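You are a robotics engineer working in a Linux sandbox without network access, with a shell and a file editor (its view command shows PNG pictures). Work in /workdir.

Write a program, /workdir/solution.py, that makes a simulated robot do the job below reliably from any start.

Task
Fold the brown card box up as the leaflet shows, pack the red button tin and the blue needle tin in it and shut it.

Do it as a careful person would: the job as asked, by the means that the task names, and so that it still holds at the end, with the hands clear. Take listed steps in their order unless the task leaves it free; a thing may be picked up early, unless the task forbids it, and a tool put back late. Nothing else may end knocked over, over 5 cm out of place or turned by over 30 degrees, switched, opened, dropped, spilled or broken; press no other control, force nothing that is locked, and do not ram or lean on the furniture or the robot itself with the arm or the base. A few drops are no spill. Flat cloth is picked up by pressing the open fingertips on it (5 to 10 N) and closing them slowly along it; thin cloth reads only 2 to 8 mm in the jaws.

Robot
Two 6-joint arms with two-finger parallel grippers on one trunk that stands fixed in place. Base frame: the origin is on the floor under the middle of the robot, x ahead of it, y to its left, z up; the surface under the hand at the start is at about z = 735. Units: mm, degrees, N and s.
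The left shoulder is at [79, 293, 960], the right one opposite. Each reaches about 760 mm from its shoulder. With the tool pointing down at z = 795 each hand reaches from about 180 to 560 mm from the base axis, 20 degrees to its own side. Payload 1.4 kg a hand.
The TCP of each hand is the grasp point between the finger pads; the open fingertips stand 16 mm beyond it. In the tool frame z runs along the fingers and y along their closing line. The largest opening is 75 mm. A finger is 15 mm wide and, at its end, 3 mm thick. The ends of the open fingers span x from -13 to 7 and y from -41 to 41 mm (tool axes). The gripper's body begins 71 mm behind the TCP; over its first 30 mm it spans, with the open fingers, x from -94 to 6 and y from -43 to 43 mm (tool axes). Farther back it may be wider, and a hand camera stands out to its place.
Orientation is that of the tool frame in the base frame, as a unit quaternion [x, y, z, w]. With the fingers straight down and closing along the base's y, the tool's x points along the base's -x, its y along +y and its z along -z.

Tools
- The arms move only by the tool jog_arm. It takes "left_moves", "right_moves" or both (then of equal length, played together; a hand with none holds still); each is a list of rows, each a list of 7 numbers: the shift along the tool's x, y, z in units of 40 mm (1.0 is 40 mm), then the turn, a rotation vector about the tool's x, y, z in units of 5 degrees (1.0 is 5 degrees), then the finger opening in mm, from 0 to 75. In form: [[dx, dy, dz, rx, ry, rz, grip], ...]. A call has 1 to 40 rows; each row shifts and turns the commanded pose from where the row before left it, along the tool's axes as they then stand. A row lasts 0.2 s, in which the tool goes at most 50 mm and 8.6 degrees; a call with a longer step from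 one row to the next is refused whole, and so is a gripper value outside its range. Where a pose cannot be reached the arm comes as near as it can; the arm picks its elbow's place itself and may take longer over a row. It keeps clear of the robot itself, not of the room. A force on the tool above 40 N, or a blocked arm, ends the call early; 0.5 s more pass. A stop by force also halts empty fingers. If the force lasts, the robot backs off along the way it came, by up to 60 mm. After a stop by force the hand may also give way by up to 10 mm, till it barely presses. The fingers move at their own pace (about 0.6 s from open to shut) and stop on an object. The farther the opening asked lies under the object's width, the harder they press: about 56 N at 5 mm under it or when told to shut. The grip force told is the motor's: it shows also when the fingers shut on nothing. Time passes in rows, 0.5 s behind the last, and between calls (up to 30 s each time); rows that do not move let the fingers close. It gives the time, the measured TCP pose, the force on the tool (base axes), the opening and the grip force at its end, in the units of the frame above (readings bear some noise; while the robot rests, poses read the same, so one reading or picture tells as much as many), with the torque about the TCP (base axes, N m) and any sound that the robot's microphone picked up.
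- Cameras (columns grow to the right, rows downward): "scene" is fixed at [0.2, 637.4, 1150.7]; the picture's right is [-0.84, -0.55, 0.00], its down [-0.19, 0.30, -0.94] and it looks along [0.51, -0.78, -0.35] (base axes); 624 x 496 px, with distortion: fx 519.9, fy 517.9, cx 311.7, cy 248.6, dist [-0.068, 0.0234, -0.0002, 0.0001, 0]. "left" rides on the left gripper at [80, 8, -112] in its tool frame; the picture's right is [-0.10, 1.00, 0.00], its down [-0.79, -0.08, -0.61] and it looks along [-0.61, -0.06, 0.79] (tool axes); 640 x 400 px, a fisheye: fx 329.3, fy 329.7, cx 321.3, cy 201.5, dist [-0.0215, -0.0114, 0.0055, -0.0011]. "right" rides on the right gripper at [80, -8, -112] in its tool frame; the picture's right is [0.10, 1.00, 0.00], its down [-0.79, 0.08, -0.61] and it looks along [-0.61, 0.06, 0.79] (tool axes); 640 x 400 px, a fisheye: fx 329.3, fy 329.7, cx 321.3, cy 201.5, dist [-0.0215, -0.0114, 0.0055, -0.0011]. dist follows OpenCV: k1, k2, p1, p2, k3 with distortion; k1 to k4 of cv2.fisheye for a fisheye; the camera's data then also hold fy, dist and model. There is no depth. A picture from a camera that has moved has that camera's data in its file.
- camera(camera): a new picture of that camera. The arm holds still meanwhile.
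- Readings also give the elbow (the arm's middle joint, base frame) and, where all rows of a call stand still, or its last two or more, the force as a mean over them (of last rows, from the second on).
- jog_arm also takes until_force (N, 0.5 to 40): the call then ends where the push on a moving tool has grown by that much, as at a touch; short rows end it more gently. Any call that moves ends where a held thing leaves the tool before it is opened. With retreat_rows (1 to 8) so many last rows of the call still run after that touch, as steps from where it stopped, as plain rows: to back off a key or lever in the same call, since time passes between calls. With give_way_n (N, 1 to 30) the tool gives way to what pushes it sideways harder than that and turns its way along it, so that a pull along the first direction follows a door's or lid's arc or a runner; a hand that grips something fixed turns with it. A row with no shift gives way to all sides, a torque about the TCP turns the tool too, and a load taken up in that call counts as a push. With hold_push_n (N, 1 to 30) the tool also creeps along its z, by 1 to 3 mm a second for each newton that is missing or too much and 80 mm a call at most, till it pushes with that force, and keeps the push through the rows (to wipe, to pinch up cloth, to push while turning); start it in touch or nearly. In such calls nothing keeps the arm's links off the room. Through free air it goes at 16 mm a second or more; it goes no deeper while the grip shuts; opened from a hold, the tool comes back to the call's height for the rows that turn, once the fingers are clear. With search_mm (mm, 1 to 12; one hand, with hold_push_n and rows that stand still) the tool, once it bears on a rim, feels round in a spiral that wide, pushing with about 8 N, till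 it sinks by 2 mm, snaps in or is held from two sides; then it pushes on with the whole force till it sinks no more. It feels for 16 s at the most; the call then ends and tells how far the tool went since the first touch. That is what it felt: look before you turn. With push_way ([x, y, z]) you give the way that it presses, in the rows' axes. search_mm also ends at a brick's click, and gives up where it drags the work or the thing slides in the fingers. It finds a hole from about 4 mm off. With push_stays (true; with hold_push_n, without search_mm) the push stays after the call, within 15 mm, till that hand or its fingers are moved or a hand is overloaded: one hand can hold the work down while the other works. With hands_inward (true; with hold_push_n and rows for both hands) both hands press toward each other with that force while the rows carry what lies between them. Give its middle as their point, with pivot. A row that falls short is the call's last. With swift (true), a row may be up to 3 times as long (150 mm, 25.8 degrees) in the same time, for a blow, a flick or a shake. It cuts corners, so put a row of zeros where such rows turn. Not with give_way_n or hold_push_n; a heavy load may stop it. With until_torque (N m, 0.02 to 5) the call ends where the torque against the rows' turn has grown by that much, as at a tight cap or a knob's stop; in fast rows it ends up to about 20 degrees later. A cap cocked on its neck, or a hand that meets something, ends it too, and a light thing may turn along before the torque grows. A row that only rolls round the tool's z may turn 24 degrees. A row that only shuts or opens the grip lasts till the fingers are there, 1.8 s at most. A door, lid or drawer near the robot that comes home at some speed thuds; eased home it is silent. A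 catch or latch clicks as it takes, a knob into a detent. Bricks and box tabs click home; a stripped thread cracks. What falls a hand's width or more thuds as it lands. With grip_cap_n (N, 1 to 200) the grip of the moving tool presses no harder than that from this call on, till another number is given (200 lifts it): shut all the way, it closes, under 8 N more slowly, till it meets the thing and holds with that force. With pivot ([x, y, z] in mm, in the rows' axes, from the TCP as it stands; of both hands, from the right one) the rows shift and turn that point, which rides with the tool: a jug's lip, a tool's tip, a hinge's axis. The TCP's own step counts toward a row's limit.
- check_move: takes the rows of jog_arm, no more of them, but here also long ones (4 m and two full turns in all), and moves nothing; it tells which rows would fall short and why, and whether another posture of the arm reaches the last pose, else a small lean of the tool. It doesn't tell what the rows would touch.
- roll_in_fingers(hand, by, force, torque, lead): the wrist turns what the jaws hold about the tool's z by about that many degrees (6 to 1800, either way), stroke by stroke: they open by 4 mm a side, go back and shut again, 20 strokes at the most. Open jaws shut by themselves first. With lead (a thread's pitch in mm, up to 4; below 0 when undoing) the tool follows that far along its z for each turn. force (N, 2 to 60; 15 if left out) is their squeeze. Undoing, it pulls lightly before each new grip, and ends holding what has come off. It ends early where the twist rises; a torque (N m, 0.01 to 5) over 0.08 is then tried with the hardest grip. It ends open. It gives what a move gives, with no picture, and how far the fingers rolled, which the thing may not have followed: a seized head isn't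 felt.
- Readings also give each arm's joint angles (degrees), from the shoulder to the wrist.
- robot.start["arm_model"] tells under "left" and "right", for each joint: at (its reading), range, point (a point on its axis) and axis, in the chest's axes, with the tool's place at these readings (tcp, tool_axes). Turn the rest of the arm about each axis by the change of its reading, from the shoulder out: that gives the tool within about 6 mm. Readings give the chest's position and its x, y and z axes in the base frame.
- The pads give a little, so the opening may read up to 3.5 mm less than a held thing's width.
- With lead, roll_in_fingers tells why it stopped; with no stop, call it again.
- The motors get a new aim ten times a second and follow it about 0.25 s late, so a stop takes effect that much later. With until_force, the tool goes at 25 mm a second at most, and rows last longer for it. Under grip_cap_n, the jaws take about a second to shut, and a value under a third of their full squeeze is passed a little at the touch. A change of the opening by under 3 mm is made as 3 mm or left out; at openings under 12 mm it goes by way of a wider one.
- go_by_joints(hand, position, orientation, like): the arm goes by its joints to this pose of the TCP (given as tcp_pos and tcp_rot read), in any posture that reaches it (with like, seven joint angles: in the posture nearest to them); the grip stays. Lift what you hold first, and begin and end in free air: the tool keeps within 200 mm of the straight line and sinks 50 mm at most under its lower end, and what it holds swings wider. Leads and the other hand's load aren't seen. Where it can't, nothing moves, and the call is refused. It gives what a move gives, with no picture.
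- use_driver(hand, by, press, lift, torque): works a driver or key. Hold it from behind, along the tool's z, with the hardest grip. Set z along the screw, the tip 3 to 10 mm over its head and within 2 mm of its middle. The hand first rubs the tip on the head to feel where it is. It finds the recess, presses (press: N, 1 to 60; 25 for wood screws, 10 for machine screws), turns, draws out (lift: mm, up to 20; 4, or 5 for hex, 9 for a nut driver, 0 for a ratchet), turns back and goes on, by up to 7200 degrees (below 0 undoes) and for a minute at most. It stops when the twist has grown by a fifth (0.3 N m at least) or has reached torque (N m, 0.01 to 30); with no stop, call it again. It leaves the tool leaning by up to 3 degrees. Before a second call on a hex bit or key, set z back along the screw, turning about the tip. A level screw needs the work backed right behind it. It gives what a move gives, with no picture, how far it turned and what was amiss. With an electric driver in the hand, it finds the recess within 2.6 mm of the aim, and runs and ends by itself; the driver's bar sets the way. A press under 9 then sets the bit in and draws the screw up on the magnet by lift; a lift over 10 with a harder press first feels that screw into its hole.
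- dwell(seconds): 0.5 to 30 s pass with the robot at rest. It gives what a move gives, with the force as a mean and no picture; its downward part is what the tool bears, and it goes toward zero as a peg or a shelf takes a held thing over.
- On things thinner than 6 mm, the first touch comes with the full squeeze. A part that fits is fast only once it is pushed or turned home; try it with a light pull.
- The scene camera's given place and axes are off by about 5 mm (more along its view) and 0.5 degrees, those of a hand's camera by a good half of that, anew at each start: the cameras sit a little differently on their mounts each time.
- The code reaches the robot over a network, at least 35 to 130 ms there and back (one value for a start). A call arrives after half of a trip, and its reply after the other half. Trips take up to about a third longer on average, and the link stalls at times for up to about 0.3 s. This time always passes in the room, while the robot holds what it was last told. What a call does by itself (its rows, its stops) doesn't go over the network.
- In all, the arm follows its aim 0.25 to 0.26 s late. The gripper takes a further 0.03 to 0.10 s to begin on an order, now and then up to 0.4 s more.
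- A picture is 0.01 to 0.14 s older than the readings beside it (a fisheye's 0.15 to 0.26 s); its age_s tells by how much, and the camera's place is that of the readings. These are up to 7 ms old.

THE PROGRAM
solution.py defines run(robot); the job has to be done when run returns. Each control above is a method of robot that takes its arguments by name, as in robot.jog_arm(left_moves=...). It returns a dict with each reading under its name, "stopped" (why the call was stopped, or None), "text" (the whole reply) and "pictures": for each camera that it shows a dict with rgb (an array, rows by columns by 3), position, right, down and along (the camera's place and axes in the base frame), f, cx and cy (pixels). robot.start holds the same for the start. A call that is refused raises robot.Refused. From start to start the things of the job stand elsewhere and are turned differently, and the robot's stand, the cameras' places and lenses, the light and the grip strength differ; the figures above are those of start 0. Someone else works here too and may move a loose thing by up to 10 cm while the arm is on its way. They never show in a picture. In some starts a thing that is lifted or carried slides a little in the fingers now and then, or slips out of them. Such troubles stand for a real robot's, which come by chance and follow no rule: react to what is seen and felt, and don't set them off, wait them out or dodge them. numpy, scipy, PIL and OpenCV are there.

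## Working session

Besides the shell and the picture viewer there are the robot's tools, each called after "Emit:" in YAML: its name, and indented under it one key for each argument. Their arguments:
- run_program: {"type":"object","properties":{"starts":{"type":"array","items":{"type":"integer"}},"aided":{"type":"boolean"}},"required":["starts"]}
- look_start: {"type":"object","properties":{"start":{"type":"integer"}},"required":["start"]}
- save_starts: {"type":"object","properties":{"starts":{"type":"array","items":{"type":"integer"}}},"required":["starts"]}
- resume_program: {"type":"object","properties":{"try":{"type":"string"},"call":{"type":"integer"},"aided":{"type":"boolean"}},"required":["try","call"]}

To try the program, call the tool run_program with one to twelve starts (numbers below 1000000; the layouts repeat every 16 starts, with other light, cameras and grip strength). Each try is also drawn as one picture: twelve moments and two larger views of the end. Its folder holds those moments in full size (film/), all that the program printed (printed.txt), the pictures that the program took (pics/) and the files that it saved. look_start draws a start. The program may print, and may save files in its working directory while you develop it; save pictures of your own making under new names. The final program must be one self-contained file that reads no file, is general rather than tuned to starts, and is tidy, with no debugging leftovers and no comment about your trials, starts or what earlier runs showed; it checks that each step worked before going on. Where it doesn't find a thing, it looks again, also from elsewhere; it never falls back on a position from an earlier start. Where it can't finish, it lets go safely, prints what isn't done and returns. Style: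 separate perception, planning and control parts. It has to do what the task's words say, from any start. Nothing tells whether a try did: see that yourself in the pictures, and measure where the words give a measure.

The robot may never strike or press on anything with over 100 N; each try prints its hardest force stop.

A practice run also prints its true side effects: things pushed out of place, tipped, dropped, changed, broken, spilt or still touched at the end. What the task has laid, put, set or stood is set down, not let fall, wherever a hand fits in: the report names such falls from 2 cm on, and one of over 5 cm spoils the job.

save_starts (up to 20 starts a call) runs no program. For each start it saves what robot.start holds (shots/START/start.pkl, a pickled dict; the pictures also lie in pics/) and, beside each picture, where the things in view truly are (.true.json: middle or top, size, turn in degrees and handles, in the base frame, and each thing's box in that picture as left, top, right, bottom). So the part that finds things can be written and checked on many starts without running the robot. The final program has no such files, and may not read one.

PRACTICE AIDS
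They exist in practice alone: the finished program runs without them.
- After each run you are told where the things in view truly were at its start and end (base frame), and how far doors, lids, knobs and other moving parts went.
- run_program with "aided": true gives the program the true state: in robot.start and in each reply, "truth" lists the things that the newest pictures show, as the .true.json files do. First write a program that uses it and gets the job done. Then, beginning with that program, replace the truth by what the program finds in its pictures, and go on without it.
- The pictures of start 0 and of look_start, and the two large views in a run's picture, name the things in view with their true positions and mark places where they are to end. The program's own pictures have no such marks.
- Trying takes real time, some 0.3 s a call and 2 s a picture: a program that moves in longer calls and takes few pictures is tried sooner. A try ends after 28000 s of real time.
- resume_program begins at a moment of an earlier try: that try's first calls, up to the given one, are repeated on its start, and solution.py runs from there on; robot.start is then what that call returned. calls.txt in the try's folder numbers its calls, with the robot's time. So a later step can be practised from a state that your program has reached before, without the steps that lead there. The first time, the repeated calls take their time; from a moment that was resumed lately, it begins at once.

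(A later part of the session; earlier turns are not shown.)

```bash
cd /workdir && wc -l dev/*.py solution.py && cat mk.sh fin.sh o.sh f.sh
```

```text
   171 dev/a_geom.py
     1 dev/all.py
   144 dev/b_box.py
    32 dev/base0.py
   304 dev/c_see.py
    28 dev/clear.py
   182 dev/d_cal.py
    29 dev/dbg.py
    33 dev/dry.py
   524 dev/e_plan.py
    75 dev/exp.py
   194 dev/f_ctl.py
     4 dev/fake.py
    17 dev/fitv.py
   607 dev/g_job.py
   105 dev/h_dev.py
    13 dev/mont.py
    24 dev/off.py
    10 dev/ov.py
    56 dev/pre.py
    34 dev/rect0.py
    19 dev/rig0.py
    21 dev/t1.py
    19 dev/t10.py
    17 dev/t11.py
    15 dev/t12.py
    16 dev/t13.py
    10 dev/t14.py
    14 dev/t15.py
     9 dev/t16.py
    18 dev/t2.py
    22 dev/t3.py
    24 dev/t4.py
    12 dev/t5.py
    19 dev/t6.py
    14 dev/t7.py
    11 dev/t8.py
    16 dev/t9.py
    10 dev/t_kin.py
    13 dev/tins.py
    22 dev/z_run.py
  2142 solution.py
  5050 total
cd /workdir; cat dev/a_geom.py dev/b_box.py dev/c_see.py dev/d_cal.py dev/rig0.py dev/e_plan.py dev/f_ctl.py dev/g_job.py dev/h_dev.py - > solution.py
cd /workdir; cat dev/a_geom.py dev/b_box.py dev/c_see.py dev/d_cal.py dev/e_plan.py dev/f_ctl.py dev/g_job.py dev/z_run.py > solution.py
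# o.sh run_start [from to]: summary, or detail between calls
f=/workdir/runs/$1/out.txt
if [ -z "$2" ]; then grep -v '^    \|^  locate\|^  plan\|^  tin\|^stations\|^  File\|^Traceback\|^TINS' $f | tr -s " " | sed "s,top=85[^ ]* inner=95[^ ]* *,," | cut -c1-140
else awk -v a=$2 -v b=$3 '{n=($1~/^[0-9]+$/)?$1:(($2~/^[0-9]+$/)?$2:n)} n+0>=a&&n+0<=b' $f | grep -v " tin " | tr -s " " | sed "s,top=85[^ ]* inner=95[^ ]* *,," | cut -c1-170; fi
sh /workdir/o.sh $1 $2 $3 | sed -E 's/ (ls|rs|lbe|rbe|lfe|rfe|front|top|inner)=-?[0-9/]+//g' | cut -c1-150
```

```bash
cd /workdir && cat dev/g_job.py | head -330
```

```text
ROOM = 22.0  # mm that a plan should leave round the arms
PRESS_LIMIT = 28.0
CARRY_HEIGHT = 32.0
LOOKOUT_SHIFTS = vec((0, 0, 0), (50, 30, 20), (20, -40, 30))
EDGE_POSTURES = [(way, tilt) for tilt in (15, 25, 35, 45) for way in (1, -1)]


class Bench:
    """Both hands at work on the box. Each hand has its own idea of the box's pose, from its own camera."""

    def __init__(self, arms, box, tins, table):
        self.arms, self.box, self.tins, self.table = arms, box, tins, table
        self.frames = dict.fromkeys(HANDS, box)
        self.folds = dict.fromkeys(PANELS, 0.0)
        self.hold = {}
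        self.failed_holds = []
        self.doubts = dict.fromkeys(HANDS, 0)

    def balls(self, hand, steps):
        return np.vstack([arm_balls(hand, step.within(self.box)) for step in steps])

    def ease(self, hand, steps, folds=None, box=None):
        """The least room (mm) that steps leave to the furniture, the box's walls and the joints (3 for a degree)."""
        box = self.box if box is None else box
        placed = [step.within(box) for step in steps]
        balls = [arm_balls(hand, step) for step in placed]
        return min(*(3 * self.arms.leeway(hand, step) for step in placed),
                   *(room_to_furniture(some, self.table) for some in balls),
                   room_to_card(np.vstack([some[FINGER_BALLS:] for some in balls]), box, folds or self.folds) + 12)

    def is_feasible(self, paths):
        """Whether the robot would come down to some steps and take them, even a little nearer to its middle."""
        def placed(hand, path):
            frame = pose((-6, -4 * SIGN[hand], 0)) @ self.box
            return [step.within(frame) for step in (path[0].above(85), *path)]

        return self.arms.can_follow({hand: placed(hand, path) for hand, path in paths.items()})

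    def posture(self, hand, legs_for, options=EDGE_POSTURES, folds=None):
        """Arguments for legs_for that give legs which the arm can take."""
        def room(option, box=None):
            return self.ease(hand, steps_of(legs_for(*option)), folds, box)

        best = choose(options, room, ROOM, lambda option: self.is_free_for(hand, steps_of(legs_for(*option))))
        if room(best) < -5:
            raise Cramped(hand, lambda box: max(room(option, box) for option in options))
        return best

    def is_free_for(self, hand, steps):
        parked = PARKED[OTHER[hand]].within(inverse(self.box))
        return self.is_feasible({hand: steps, OTHER[hand]: [parked] * len(steps)})

    def plan_hold(self, hand, spots, busy, bends):
        """Where a hand can hold the card down, clear of the other hand's steps and of the panels they bend."""
        def as_ordered(name, step):
            return arm_balls(name, Step(self.arms.order_for(name, step.within(self.box)), step.grip))

        others = self.balls(OTHER[hand], busy)
        orders = [(step, as_ordered(OTHER[hand], step)) for step in busy]

        def room(step):
            balls = self.balls(hand, [step, step.but(15 * EZ)])
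            mishaps = sum(not far_apart(step.tool, tool, 20, 20) for tool in self.failed_holds)
            return min(ROOM, self.ease(hand, [step, step.above(85)]),
                       room_between(balls, others) - 12,
                       *(room_between(as_ordered(hand, step.braced(other)), order) + 12 for other, order in orders),
                       *(min(room_to_card(balls, self.box, folds) + 18, 2 * finger_room(step, folds))
                         for folds in (self.folds, {**self.folds, **bends}))) - 5 * mishaps

        return choose(holding_steps(hand, self.box, spots), room, ROOM,
                      lambda step: self.is_feasible({OTHER[hand]: busy, hand: [step.braced(other) for other in busy]}))

    def travel(self, targets, lowest=85.0):
        """Takes hands up, across with room round them, and down to their targets in the base frame."""
        starts = {hand: self.arms.step[hand].but() for hand in HANDS}

        def room(phases):
            left, right = ([arm_balls(hand, step) for step in path[:-4]]
                           for hand, path in side_by_side(starts, phases).items())
            gaps = list(map(room_between, left, right))
            rooms = [min(gaps) + max(0, ROOM + 1 - gaps[0])]
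            for hand, way in (item for speed, paths in phases if speed == CRUISING for item in paths.items()):
                balls = [arm_balls(hand, step) for step in way[:-1]]
                rooms += [room_to_card(np.vstack(balls), self.box, self.folds),
                          *(room_to_furniture(some, self.table) + 10 for some in balls),
                          *(12 * self.arms.leeway(hand, step) for step in way)]
            return min(rooms)

        options = product((None, *targets), self.box[2, 3] + lowest + vec(0, 45, 95, 145), (0, 10, 20, 30))
        phases = choose((travel_phases(starts, targets, *option) for option in options), room, ROOM,
                        lambda option: self.arms.can_follow(side_by_side(starts, option)))
        for hand in targets:
            self.hold.pop(hand, None)
        for speed, paths in phases:
            self.arms.follow(paths, speed)
        for hand in targets:
            self.arms.learn_sag(hand)

    def move(self, paths, speed, **options):
        self.arms.follow({hand: [step.within(self.frames[hand]) for step in path] for hand, path in paths.items()},
                         speed, **options)

    def play(self, hand, legs, **options):
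        """Runs through some legs; a hand that holds the card braces it against them."""
        for speed, steps in legs:
            if speed == FEELING:
                for step in steps:
                    if np.linalg.norm(self.arms.force(hand)) < PRESS_LIMIT:
                        self.play(hand, [(30, [step])])
            elif speed:
                holds = {other: [hold.braced(step) for step in steps] for other, hold in self.hold.items()}
                self.move({hand: steps, **holds}, speed, **options)
            else:
                self.arms.wait(steps)

    def approach(self, steps):
        """Brings hands to steps at the box, where they take their bearings; a hand without one is parked."""
        self.travel({**PARKED, **{hand: step.within(self.box) for hand, step in steps.items()}})
        for hand in steps:
            self.locate(self.arms.view(hand))

    def work(self, hand, legs, spots, bends):
        """One hand runs through some legs while the other holds the card down on one of the spots."""
        other = OTHER[hand]
        hold = self.plan_hold(other, spots, steps_of(legs)[::2], bends)
        self.failed_holds.append(hold.tool)
        self.approach({hand: legs[0][1][0], other: hold.but(15 * EZ)})
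        self.move({other: [hold.but(), hold]}, 40, grip_cap_n=25)
        self.hold[other] = hold
        self.play(hand, legs[1:], grip_cap_n=25)
        self.failed_holds.pop()

    def locate(self, view):
        """Corrects a hand's idea of the box's pose by a close view from its camera.

        A large correction is believed only if most edges bear it out, or after the box has been looked at anew.
        """
        hand, tool = view.name, self.arms.tool(view.name)

        def scene_for(p):
            frame = self.box @ table_pose(*p[:4])
            return [inverse(frame) @ tool @ pose(axes=turn(p[4:])) @ inverse(tool) @ view.pose], self.folds

        p, _, (search,) = fit_edges([view], scene_for, [5, 5, 3, 2, 0.4, 0.4, 0.4], [12, 8, 4, 2, 1])
        self.frames[hand] = self.box @ table_pose(*p[:4])
        slack = 1 + self.doubts[hand] / 2
        share = (1 + (search.sure > 0.4).sum()) / (1 + len(search.sure))
        if slack * share < 0.4 or far_apart(self.frames[hand], self.box, slack * max(16, 28 * share), 5):
            self.doubts[hand] += 1
            if self.doubts[hand] < 3:
                raise Trouble("the box is not where it was")
            self.frames[hand] = self.box
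        self.doubts[hand] = 0

    def overview(self, focus, shift):
        """Views from both hands of a place in the box's frame."""
        def lookout(hand):
            def room(step):
                return min(self.ease(hand, [step.within(inverse(self.box))]),
                           room_to_card(arm_balls(hand, step), self.box, self.folds))

            middle = apply(self.box, focus * (1, 1, 0)) + shift
            stands = product((180, 240), (140, 200), ((-70, 0), (-90, 15), (-30, 0)))
            return choose((Step(pose(middle + (x, SIGN[hand] * y, z), aim(0, tilt)), 0) for z, y, (x, tilt) in stands),
                          room, ROOM)

        self.travel({hand: lookout(hand) for hand in HANDS})
        self.arms.renew_orders()
        return [self.arms.view(hand) for hand in HANDS]

    def look(self, guesses=({},)):
        """Reads the box's pose and folds anew. The guesses tell how panels may have come to stand."""
        focus = np.mean([np.zeros(3)] + [Hinge(name, self.folds).pivot for name in list(guesses[0])[-1:]], 0)
        readings = []
        for shift in LOOKOUT_SHIFTS:
            views = self.overview(focus, shift)
            readings.append(read_box(views, self.box, self.folds, guesses))
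            if readings[-1][2] > 0.55:
                break
        box, folds, share = max(readings, key=lambda reading: reading[2])
        if share < 0.35:
            raise Trouble("the box is not to be seen")
        self.box, self.folds = box, folds
        self.tins.update(find_tins(views, self.table.height))
        return views

    def look_for_tins(self):
        views = self.look()
        for shift in LOOKOUT_SHIFTS:
            self.travel({hand: step.but(2 * shift * (1, 1, 0)) for hand, step in PARKED.items()})
            tins = find_tins(views + [self.arms.view(camera) for camera in ("scene", *HANDS)], self.table.height)
            if len(tins) == len(TINS):
                self.tins = tins
                return
        raise Trouble("a tin is not to be seen")

    def slide(self, goal):
        """Draws the box over the table to a new pose, by one of its side walls."""
        motions = [inverse(self.box) @ frame for frame in way_between(self.table, self.box, goal, self.folds)]

        def legs_for(hand, way, tilt):
            pinch = pinch_step(Hinge(hand + " side", self.folds), 0, 26, way, tilt, 36)
            drawn = [pinch.but(2 * EZ, grip=0).within(motion) for motion in motions]
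            return [(120, [pinch.above(70)]), (80, [pinch] + [pinch.but(grip=0)] * 6), (70, drawn),
                    (60, [pinch.but(grip=0).within(motions[-1])] + [pinch.within(motions[-1])] * 3)]

        options = [(hand, *posture) for posture in EDGE_POSTURES for hand in HANDS]
        hand, *posture = choose(options, lambda option: self.ease(option[0], steps_of(legs_for(*option))), ROOM,
                                lambda option: self.is_free_for(option[0], steps_of(legs_for(*option))))
        legs = legs_for(hand, *posture)
        self.approach({hand: legs[0][1][0]})
        self.play(hand, legs[1:], grip_cap_n=15)
        self.box = goal

    def plan_grasp(self, name, hand, tilt, place, play):
        """The room for the best grasp on a tin at a pose in the box's frame, and that grasp."""
        def room(step):
            fingers = apply(self.box @ step.tool, finger_points(step.grip, 0)[::4])
            low = fingers[fingers[:, 2] < self.table.height + 30]
            gaps = [room_to_tin(low, other, self.tins[other]) for other in self.tins if other != name]
            gaps.append(finger_room(step, self.folds))
            return min(self.ease(hand, [step, step.above(70)]), ROOM - 2 + 2 * min(gaps))

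        steps = [grasp_step(place, heading, tilt, TINS[name].width + play) for heading in TINS[name].turns]
        return max(((room(step), step) for step in steps), key=lambda option: option[0])

    def carry_tin(self, name, goal, gate=None):
        """Takes a tin and sets it down at a pose in the box's frame; over a wall it goes from a gate beside it."""
        def grasps(hand, tilt):
            return (self.plan_grasp(name, hand, tilt, inverse(self.box) @ self.tins[name], 21),
                    self.plan_grasp(name, hand, tilt, goal, 6))

        hands = HANDS if self.tins[name][1, 3] > 0 else HANDS[::-1]
        hand, tilt = choose(product(hands, (5, 15, 25, 35, 45)), lambda o: min(room for room, _ in grasps(*o)), ROOM)
        (room, take), (_, put) = grasps(hand, tilt)
        if room < 0:
            raise Trouble(f"the {name} tin is out of reach")
        self.travel({**PARKED, hand: take.within(self.box).above(self.table.height + 65)})
        self.take_tin(name, hand, tilt)
        held, self.frames[hand] = put.but(grip=0), self.box
        try:
            if gate is None:
                self.haul(name, hand, held.above(CARRY_HEIGHT))
                way = []
            else:
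                waiting = held.but(gate - goal[:3, 3])
                self.haul(name, hand, waiting.above(CARRY_HEIGHT))
                self.locate(self.arms.view(OTHER[hand]))
                way = [waiting.above(72)] * 2 + [held.above(72)] * 3
            if not self.holds(hand, name):
                raise Trouble(f"the {name} tin has slipped out")
            self.move({hand: way + [held.above(CARRY_HEIGHT), held.but(14 * EZ), held.but(8 * EZ)]}, 130)
            self.move({hand: [held.but(force=-5 * EZ)] * 2 + [put] * 4}, 25)
        except Trouble:
            if self.holds(hand, name):
                self.put_down(hand)
            raise

    def holds(self, hand, name):
        return abs(self.arms.opening(hand) - TINS[name].width + 2) < 5

    def take_tin(self, name, hand, tilt):
        """The hand, which is over the tin, looks at it and grips it."""
        seen, fit = find_tin([self.arms.view(hand)], name, self.tins[name][:3, 3], 45)
        if fit < 0.55:
            raise Trouble(f"the {name} tin is not where it was")
        take = self.plan_grasp(name, hand, tilt, inverse(self.box) @ seen, 21)[1].within(self.box)
        self.travel({hand: take}, 60)
        self.arms.follow({hand: [take.but(grip=0)] * 6}, grip_cap_n=25)
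        if not self.holds(hand, name):
            raise Trouble(f"the {name} tin is not in the jaws")

    def haul(self, name, hand, target):
        """Carries a tin round the box to a step, low over the table wherever there is a way."""
        last = target.within(self.box)
        first = self.arms.step[hand].above(last.tip[2])
        tin = apply(inverse(grasp_step(np.eye(4), 0, 5, 0).tool), TINS[name].solid)
        other = arm_balls(OTHER[hand], self.arms.step[OTHER[hand]])

        def room_at(step):
            balls = arm_balls(hand, step.but(grip=TINS[name].width))
            return min(room_to_card(np.vstack([balls, as_balls(apply(step.tool, tin))]), self.box, self.folds) + 10,
                       room_between(balls, other), room_to_furniture(balls, self.table) + 10,
                       self.table.room(step.tip[None])[0], 12 * self.arms.leeway(hand, step))

        def room(detour):
            return min(ROOM, *map(room_at, haul_steps(hand, first, last, detour)[:-1])) - 0.18 * detour[2]

        detours = [np.zeros(3)]
        if far_apart(first.tool, last.tool, 110, 360):
            detours += [turn(angle * EZ) @ (size, 0, rise)
                        for rise, size, angle in product((0, 120), (40, 80, 120), range(0, 360, 45))]
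        steps = haul_steps(hand, first, last, choose(detours, room, ROOM))
        self.arms.follow({hand: [first] * 2 + steps + [last] * 2}, 150)

    def put_down(self, hand):
        """Lowers what a hand holds till it bears on something."""
        step = self.arms.step[hand]
        with suppress(Trouble):
            self.arms.follow({hand: [step.but((self.table.height + 3 - step.tip[2]) * EZ)]}, 25, until_force=12)


# ---------------------------------------------------------------------------
# The job
# ---------------------------------------------------------------------------

TRIES = 6


def went_well(what, act, recover):
    try:
        act()
    except Trouble as trouble:
        print(f"{what}: {trouble}")
        recover()
        return False
    return True


def insist(what, done, act, recover, look):
    """Acts and looks till a step is done; done is told the number of the tries so far."""
    for tries in range(TRIES):
        if done(tries):
            return
        went_well(what, act, recover)
        if not any(went_well(what, look, recover) for _ in range(2)):
            raise Unfinished(what)
    if not done(TRIES):
        raise Unfinished(what)
```

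```bash
cd /workdir && sed -n 330,620p dev/g_job.py; cat dev/z_run.py
```

```text
class Job(Bench):
    """The steps of the leaflet."""

    def __init__(self, *state):
        super().__init__(*state)
        self.lid_hand, self.stations = plan_stations(self.table)
        self.front_hand = OTHER[self.lid_hand]
        self.route = list(self.stations)
        self.bent, self.landings = {}, {}

    def stages(self):
        stages = [partial(self.side, hand) for hand in HANDS]
        for hand, station in ((self.lid_hand, "first ears"), (self.front_hand, "last ears")):
            stages += [partial(self.ear, hand, "front", station, 86, 72),
                       partial(self.ear, OTHER[hand], "back", station, 76, 68)]
        stages += [self.front, self.seat]
        stages += [partial(self.ear, hand, "back", "wings", 95, 89) for hand in HANDS]
        stages += [partial(self.wing, hand) for hand in HANDS]
        return stages + [self.flap, self.back, partial(self.pack, "red"), partial(self.pack, "blue"), self.shut]

    def recover(self):
        self.hold.clear()
        self.arms.back_off(self.table.height + 90)

    def fold(self, what, station, done, act, expected, *others):
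        """Folds at a station till it is done; the expected folds and other likely ones guide the look after it."""
        before = {}

        def attempt():
            before.update({name: self.folds[name] for name in expected})
            self.go_to(station)
            try:
                act()
            except Cramped as cramped:
                self.make_room(cramped.room_at)
                raise
            self.folds.update(expected)

        insist(what, done, attempt, self.recover, lambda: self.look([expected, before, *others]))

    def make_room(self, room_at):
        """Draws the box, once it has walls to take it by, to a place nearby that leaves the arms more room."""
        if min(self.folds[hand + " side"] for hand in HANDS) > 60:
            changes = sorted(product((0, -30, 30), (0, -30, 30), (0, -10, 10)), key=np.count_nonzero)[1:]
            places = (settle(self.table, pose((x, y, 0)) @ self.box, {**self.folds, "front": 90}, [yaw])[0]
                      for x, y, yaw in changes)
            self.stations[self.route[0]] = choose(places, room_at, ROOM - 5)
            self.go_to(None)
            self.slide(self.stations[self.route[0]])

    def go_to(self, station):
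        """Brings the box to a station, after putting aside the tins that are in its way."""
        if station:
            self.route = self.route[self.route.index(station):]
        stops = [self.box] + [self.stations[name] for name in self.route]
        frames = chain(*(way_between(self.table, start, goal, self.folds) for start, goal in zip(stops, stops[1:])))
        swept = self.table.distance_to([apply(frame, solid) for frame in frames for solid in panel_solids(self.folds)])
        for name in TINS:
            self.put_aside(name, swept)
        if station:
            goal = self.stations[station]
            insist("moving the box", lambda tries: not far_apart(self.box, goal, 30 + 10 * tries, 10 + 2 * tries),
                   lambda: self.slide(goal), self.recover, self.look)

    def put_aside(self, name, swept):
        """Sees that a tin lies clear of the box's way; swept is a chart of the distances from that way."""
        def is_clear(tries):
            distance = self.table.at(swept, apply(self.tins[name], TINS[name].solid)).min()
            return self.inside(name) or distance > 32 - 6 * tries

        def act():
            self.carry_tin(name, inverse(self.box) @ plan_depot(self.table, swept, name, self.tins[name]))

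        insist(f"putting the {name} tin aside", is_clear, act, self.recover, self.look_for_tins)

    def overbend(self, name, rest, usual):
        """How far to bend a panel for it to stay at rest: farther if it has sprung back from the usual angle."""
        last = self.bent.get(name, 0)
        further = (rest - self.folds[name]) / 0.6 if last >= usual and self.folds[name] > rest / 2 else 0
        self.bent[name] = min(max(last, usual) + min(further, 20), 176)
        return self.bent[name]

    def clearance(self, name, usual):
        """How far from a flat panel's edge a finger is to land: farther at each try, lest it came down on the card."""
        self.landings[name] = min(self.landings.get(name, usual - 1.5) + 1.5, 12)
        return self.landings[name]

    def crease(self, hand, name, along, rest, usual, spots):
        start, top, clearance = self.folds[name], self.overbend(name, rest, usual), self.clearance(name, 7)

        def legs_for(way, tilt):
            bite = hook_legs(name, along, clearance, edge_axes(name, way, tilt, 10), 12, 45)
            return (bite if start < 12 else []) + crease_legs(name, along, way, tilt, max(start - 4, 8), top)

        self.work(hand, legs_for(*self.posture(hand, legs_for)), spots, {name: top})

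    def side(self, hand):
        name = hand + " side"
        self.fold(f"folding up the {name}", None, lambda tries: self.folds[name] > 88 - 2 * tries,
                  lambda: self.crease(hand, name, 0, 90, 166, [(0, -y * SIGN[hand]) for y in (25, 12, 0)]),
                  {name: 90, hand + " front ear": -35, hand + " back ear": -35})

    def ear(self, hand, end, station, rest, least):
        name, s = f"{hand} {end} ear", SIGN[hand]

        def act():
            top = self.overbend(name, rest, 10 + 1.58 * rest)
            spots = {"front": [(45, 30), (100, 30)], "back": [(-35, 30), (-25, 15), (-10, 25)]}[end]
            self.work(hand, ear_legs(hand, end, self.folds[name] - 8, top), [(x, -s * y) for x, y in spots], {})

        self.fold(f"folding in the {name}", station, lambda tries: self.folds[name] > least - 2 * tries, act,
                  {name: rest})

    def front(self):
        hand = self.front_hand
        along = 40 * SIGN[hand]
        spots = [(44, 0), (38, 0), (44, 0.3 * along)]

        def is_curled():
            return curl(self.folds) > SET_CURL

        def is_lifted(tries):
            return self.folds["front"] > 30 if is_curled() else front_slope(self.folds) > 8 - 0.7 * tries

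        def hook_for(clearance, way, tilt):
            return hook_legs("front", along, clearance, edge_axes("front", way, tilt, 10), 6, 50)

        def lift():
            legs_for = partial(heave_legs, along) if is_curled() else partial(hook_for, self.clearance("front", 4))
            self.work(hand, legs_for(*self.posture(hand, legs_for)), spots, {"front": 50})

        def roll_and_lock():
            self.fold("lifting the front wall", "front", is_lifted, lift, {"front": 52 if is_curled() else 15})
            roll_for = partial(righting_legs if curl(self.folds) > 70 else roll_over_legs, along, self.folds)
            posture = self.posture(hand, roll_for)
            self.work(hand, roll_for(*posture), spots, {"front": 90})
            if self.arms.lag(hand) > 22:
                raise Trouble("the finger has slipped off the front wall")
            self.lock(hand, partial(lock_step, along, *posture))

        self.fold("locking the front wall", "front",
                  lambda tries: is_locked(self.folds) and (self.arms.clicks >= TABS or tries > 2), roll_and_lock,
                  {"front": 90, "top": 85, "inner": 95},
                  *({"front": 51, "top": 50, "inner": inner} for inner in (32, 66)))

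    def lock(self, hand, jaws):
        """Squeezes the front wall's halves together and works the tabs down into their slots till they click.

        Leaning over the box, the shut jaws draw the inner half down; leaning out, they ease tabs that drag on the
        floor.
        """
        def squeeze(steps, force):
            with suppress(LostHold):
                self.move({hand: steps}, 30, grip_cap_n=force)

        for height, first in ((10, 0), (27, 6), (27, 9), (27, 9), (27, 12)):
            at = partial(jaws, height)
            squeeze([at(first, 26 - first)] + [at(first)] * 8, 25)
            if not 5.5 < self.arms.opening(hand) < 30:
                raise Trouble("the front wall has not rolled over")
            squeeze([at(first)] * 7, 200)
            for lean in (first + 8, first + 12):
                if self.arms.opening(hand) > 11.5 + first / 4:
                    squeeze([at(lean - 4)] + [at(lean)] * 6 + [at(lean - 4)] + [at(first)] * 5, 200)
            for lean in (0, -6, -10, -14):
                squeeze([at(lean + 2)] + [at(lean)] * 5, 200)
                if self.arms.clicks >= TABS:
                    break
            squeeze([at(lean).but(grip=22)] * 4, 25)
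            squeeze([at(lean * share, 26).but(-5 * EX) for share in (0.7, 0.35, 0, 0, 0)], 25)
            if self.arms.clicks >= TABS:
                break
        self.play(hand, [(80, [jaws(70, 0, 30).but(-5 * EX)])])

    def press(self, what, done, legs_for, postures, expected):
        """Presses a part of the box home, at least once."""
        pressed = []

        def act():
            hand = self.front_hand
            legs = legs_for(*self.posture(hand, legs_for, postures))
            self.approach({hand: legs[0][1][0]})
            self.play(hand, legs[1:])
            pressed.append(what)

        self.fold(what, None, lambda tries: pressed and done(self.folds), act, expected)

    def seat(self):
        postures = [(75 * (not sway), heading, sway) for sway in (0, 20, -20) for heading in (0, 180)]
        self.press("pressing the front wall home", is_locked, seat_legs, postures, {})

    def wing(self, hand):
        name = hand + " wing"
        along = (190 - PANELS[name].pivot[0]) * PANELS[name].axis[0]
        spots = [(190, -y * SIGN[hand]) for y in (25, 40, 10)]
        self.fold(f"folding up the lid's {name}", "wings", lambda tries: self.folds[name] > 90 - 2 * tries,
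                  lambda: self.crease(hand, name, along, 94, 165, spots), {name: 94})

    def flap(self):
        """The flap is left springy: its friction on the front wall is what keeps the box shut."""
        self.fold("folding up the lid's flap", "lid", lambda tries: self.folds["flap"] > 54 - 3 * tries,
                  lambda: self.crease(self.lid_hand, "flap", 0, 62, 108, [(160, 0), (140, 0), (185, 0)]), {"flap": 65})

    def back(self):
        hand = self.lid_hand

        def lift():
            options = [(side + " wing", self.folds, way, -tilt * way * SIGN[side])
                       for tilt in (25, 15, 35, 5) for side in (hand, OTHER[hand]) for way in (1, -1)]
            spots = [(0, 0), (-20, 0), (20, 0), (35, 0)]
            self.work(hand, lift_legs(*self.posture(hand, lift_legs, options)), spots, {"back": 40})

        def push_up():
            self.fold("lifting the lid", "lid", lambda tries: Hinge("flap", self.folds).pivot[2] > 15 - tries, lift,
                      {"back": 6, "lid": 4})
            raise_for = partial(raise_legs, self.folds)
            spots = [(-20, 0), (-35, 0), (-35, 40 * SIGN[hand]), (-35, -40 * SIGN[hand])]
            self.work(hand, raise_for(*self.posture(hand, raise_for)), spots, {"back": 90, "lid": 14})

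        self.fold("folding up the back wall", "lid", lambda tries: self.folds["back"] > 25, push_up,
                  {"back": 41, "lid": 8})

    def inside(self, name, margin=0.0):
        corners = apply(inverse(self.box) @ self.tins[name], TINS[name].solid)
        return np.abs(corners[:, :2]).max() < HALF + 5 - margin

    def pack(self, name):
        s = SIGN[self.lid_hand]
        spots = {"red": [(x, -s * y, 0) for y in (32, -32, 0) for x in (-13, 33, -28)],
                 "blue": [(14, 27 * s, 0), (-12, 27 * s, 0), (14, -27 * s, 0), (22, 0, 90), (-20, 0, 90)]}[name]
        set_down = []

        def room(place):
            corners = apply(self.box @ place, TINS[name].solid)
            rim = np.linspace(corners, np.roll(corners, 1, 0), 5).reshape(-1, 3)
            return min(room_to_tin(rim, other, self.tins[other]) for other in TINS if other != name)

        def act():
            source = apply(inverse(self.box), self.tins[name][:3, 3])
            gate = min((vec(-15, 135 * s, 0), vec(-140, 0, 0)), key=lambda place: np.linalg.norm(place - source))
            goal = choose((table_pose(x, y, CARD / 2, yaw) for x, y, yaw in spots), room, 5)
            self.carry_tin(name, goal, None if self.inside(name) else gate)
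            set_down.append(name)

        insist(f"packing the {name} tin", lambda tries: (set_down or tries > 3) and self.inside(name, 14 - tries),
               act, self.recover, self.look_for_tins)

    def shut(self):
        shut = {"back": 88, "lid": 92}
        self.fold("shutting the box", "lid", lambda tries: is_shut(self.folds, 12), self.close_lid,
                  {**shut, "flap": 88}, {"back": 54, "lid": 50, "flap": 65})
        self.folds["flap"] = 88
        self.press("pressing the lid home", partial(is_shut, gape=5), home_legs, EDGE_POSTURES, shut)

    def close_lid(self):
        rear, fore = self.lid_hand, self.front_hand
        lower_for = partial(lower_legs, self.folds)
        posture = self.posture(rear, lower_for, folds=LOCKED)
        lowering = lower_for(*posture)
        tucking = tuck_legs(*self.posture(fore, tuck_legs, folds=LOCKED))
        press, leave, ready, (_, bending), (_, sinking), (_, parting) = tucking
        self.approach({rear: lowering[0][1][0], fore: press[1][0].but(17 * EZ)})
        self.frames[rear] = self.box  # the back of the lid tells that hand little about the box's pose
        self.play(fore, [press])
        self.play(rear, lowering[1:3])
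        self.play(fore, [leave])
        self.play(rear, lowering[3:])
        self.play(fore, [ready])
        self.move({fore: bending, rear: [closing_step(70, *posture, 0.8 * step.force[0]) for step in bending]}, 50)
        self.move({fore: sinking, rear: [closing_step(lid, *posture, 3) for lid in (73, 78, 83)]}, 20)
        self.move({fore: parting, rear: [closing_step(83, *posture)]}, 60)
        home = closing_step(91, *posture)
        self.play(rear, [(30, [closing_step(86, *posture), home]), SET_PAUSE,
                         (30, [home.but(10 * EZ + 5 * EX)]), (80, [home.but(70 * EZ + 25 * EX)])])


def set_up(arms):
    """Surveys the table; if that fails, it is done again from other places."""
    for shift in LOOKOUT_SHIFTS:
        try:
            return Job(arms, *survey(arms, shift))
        except Trouble as trouble:
            print(f"finding the box and the tins: {trouble}")
            arms.back_off(TABLE_Z + 90)
    raise Unfinished("finding the box and the tins")


def run(robot):
    arms = Arms(robot)
    try:
        for stage in set_up(arms).stages():
            stage()
    except (Unfinished, robot.Refused) as reason:
        print(f"The box is not packed and shut. Not done: {reason}, and all that comes after it.")
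        with suppress(robot.Refused):
            arms.back_off(TABLE_Z + 90)
    else:
        print("The box is folded up, packed and shut.")
```

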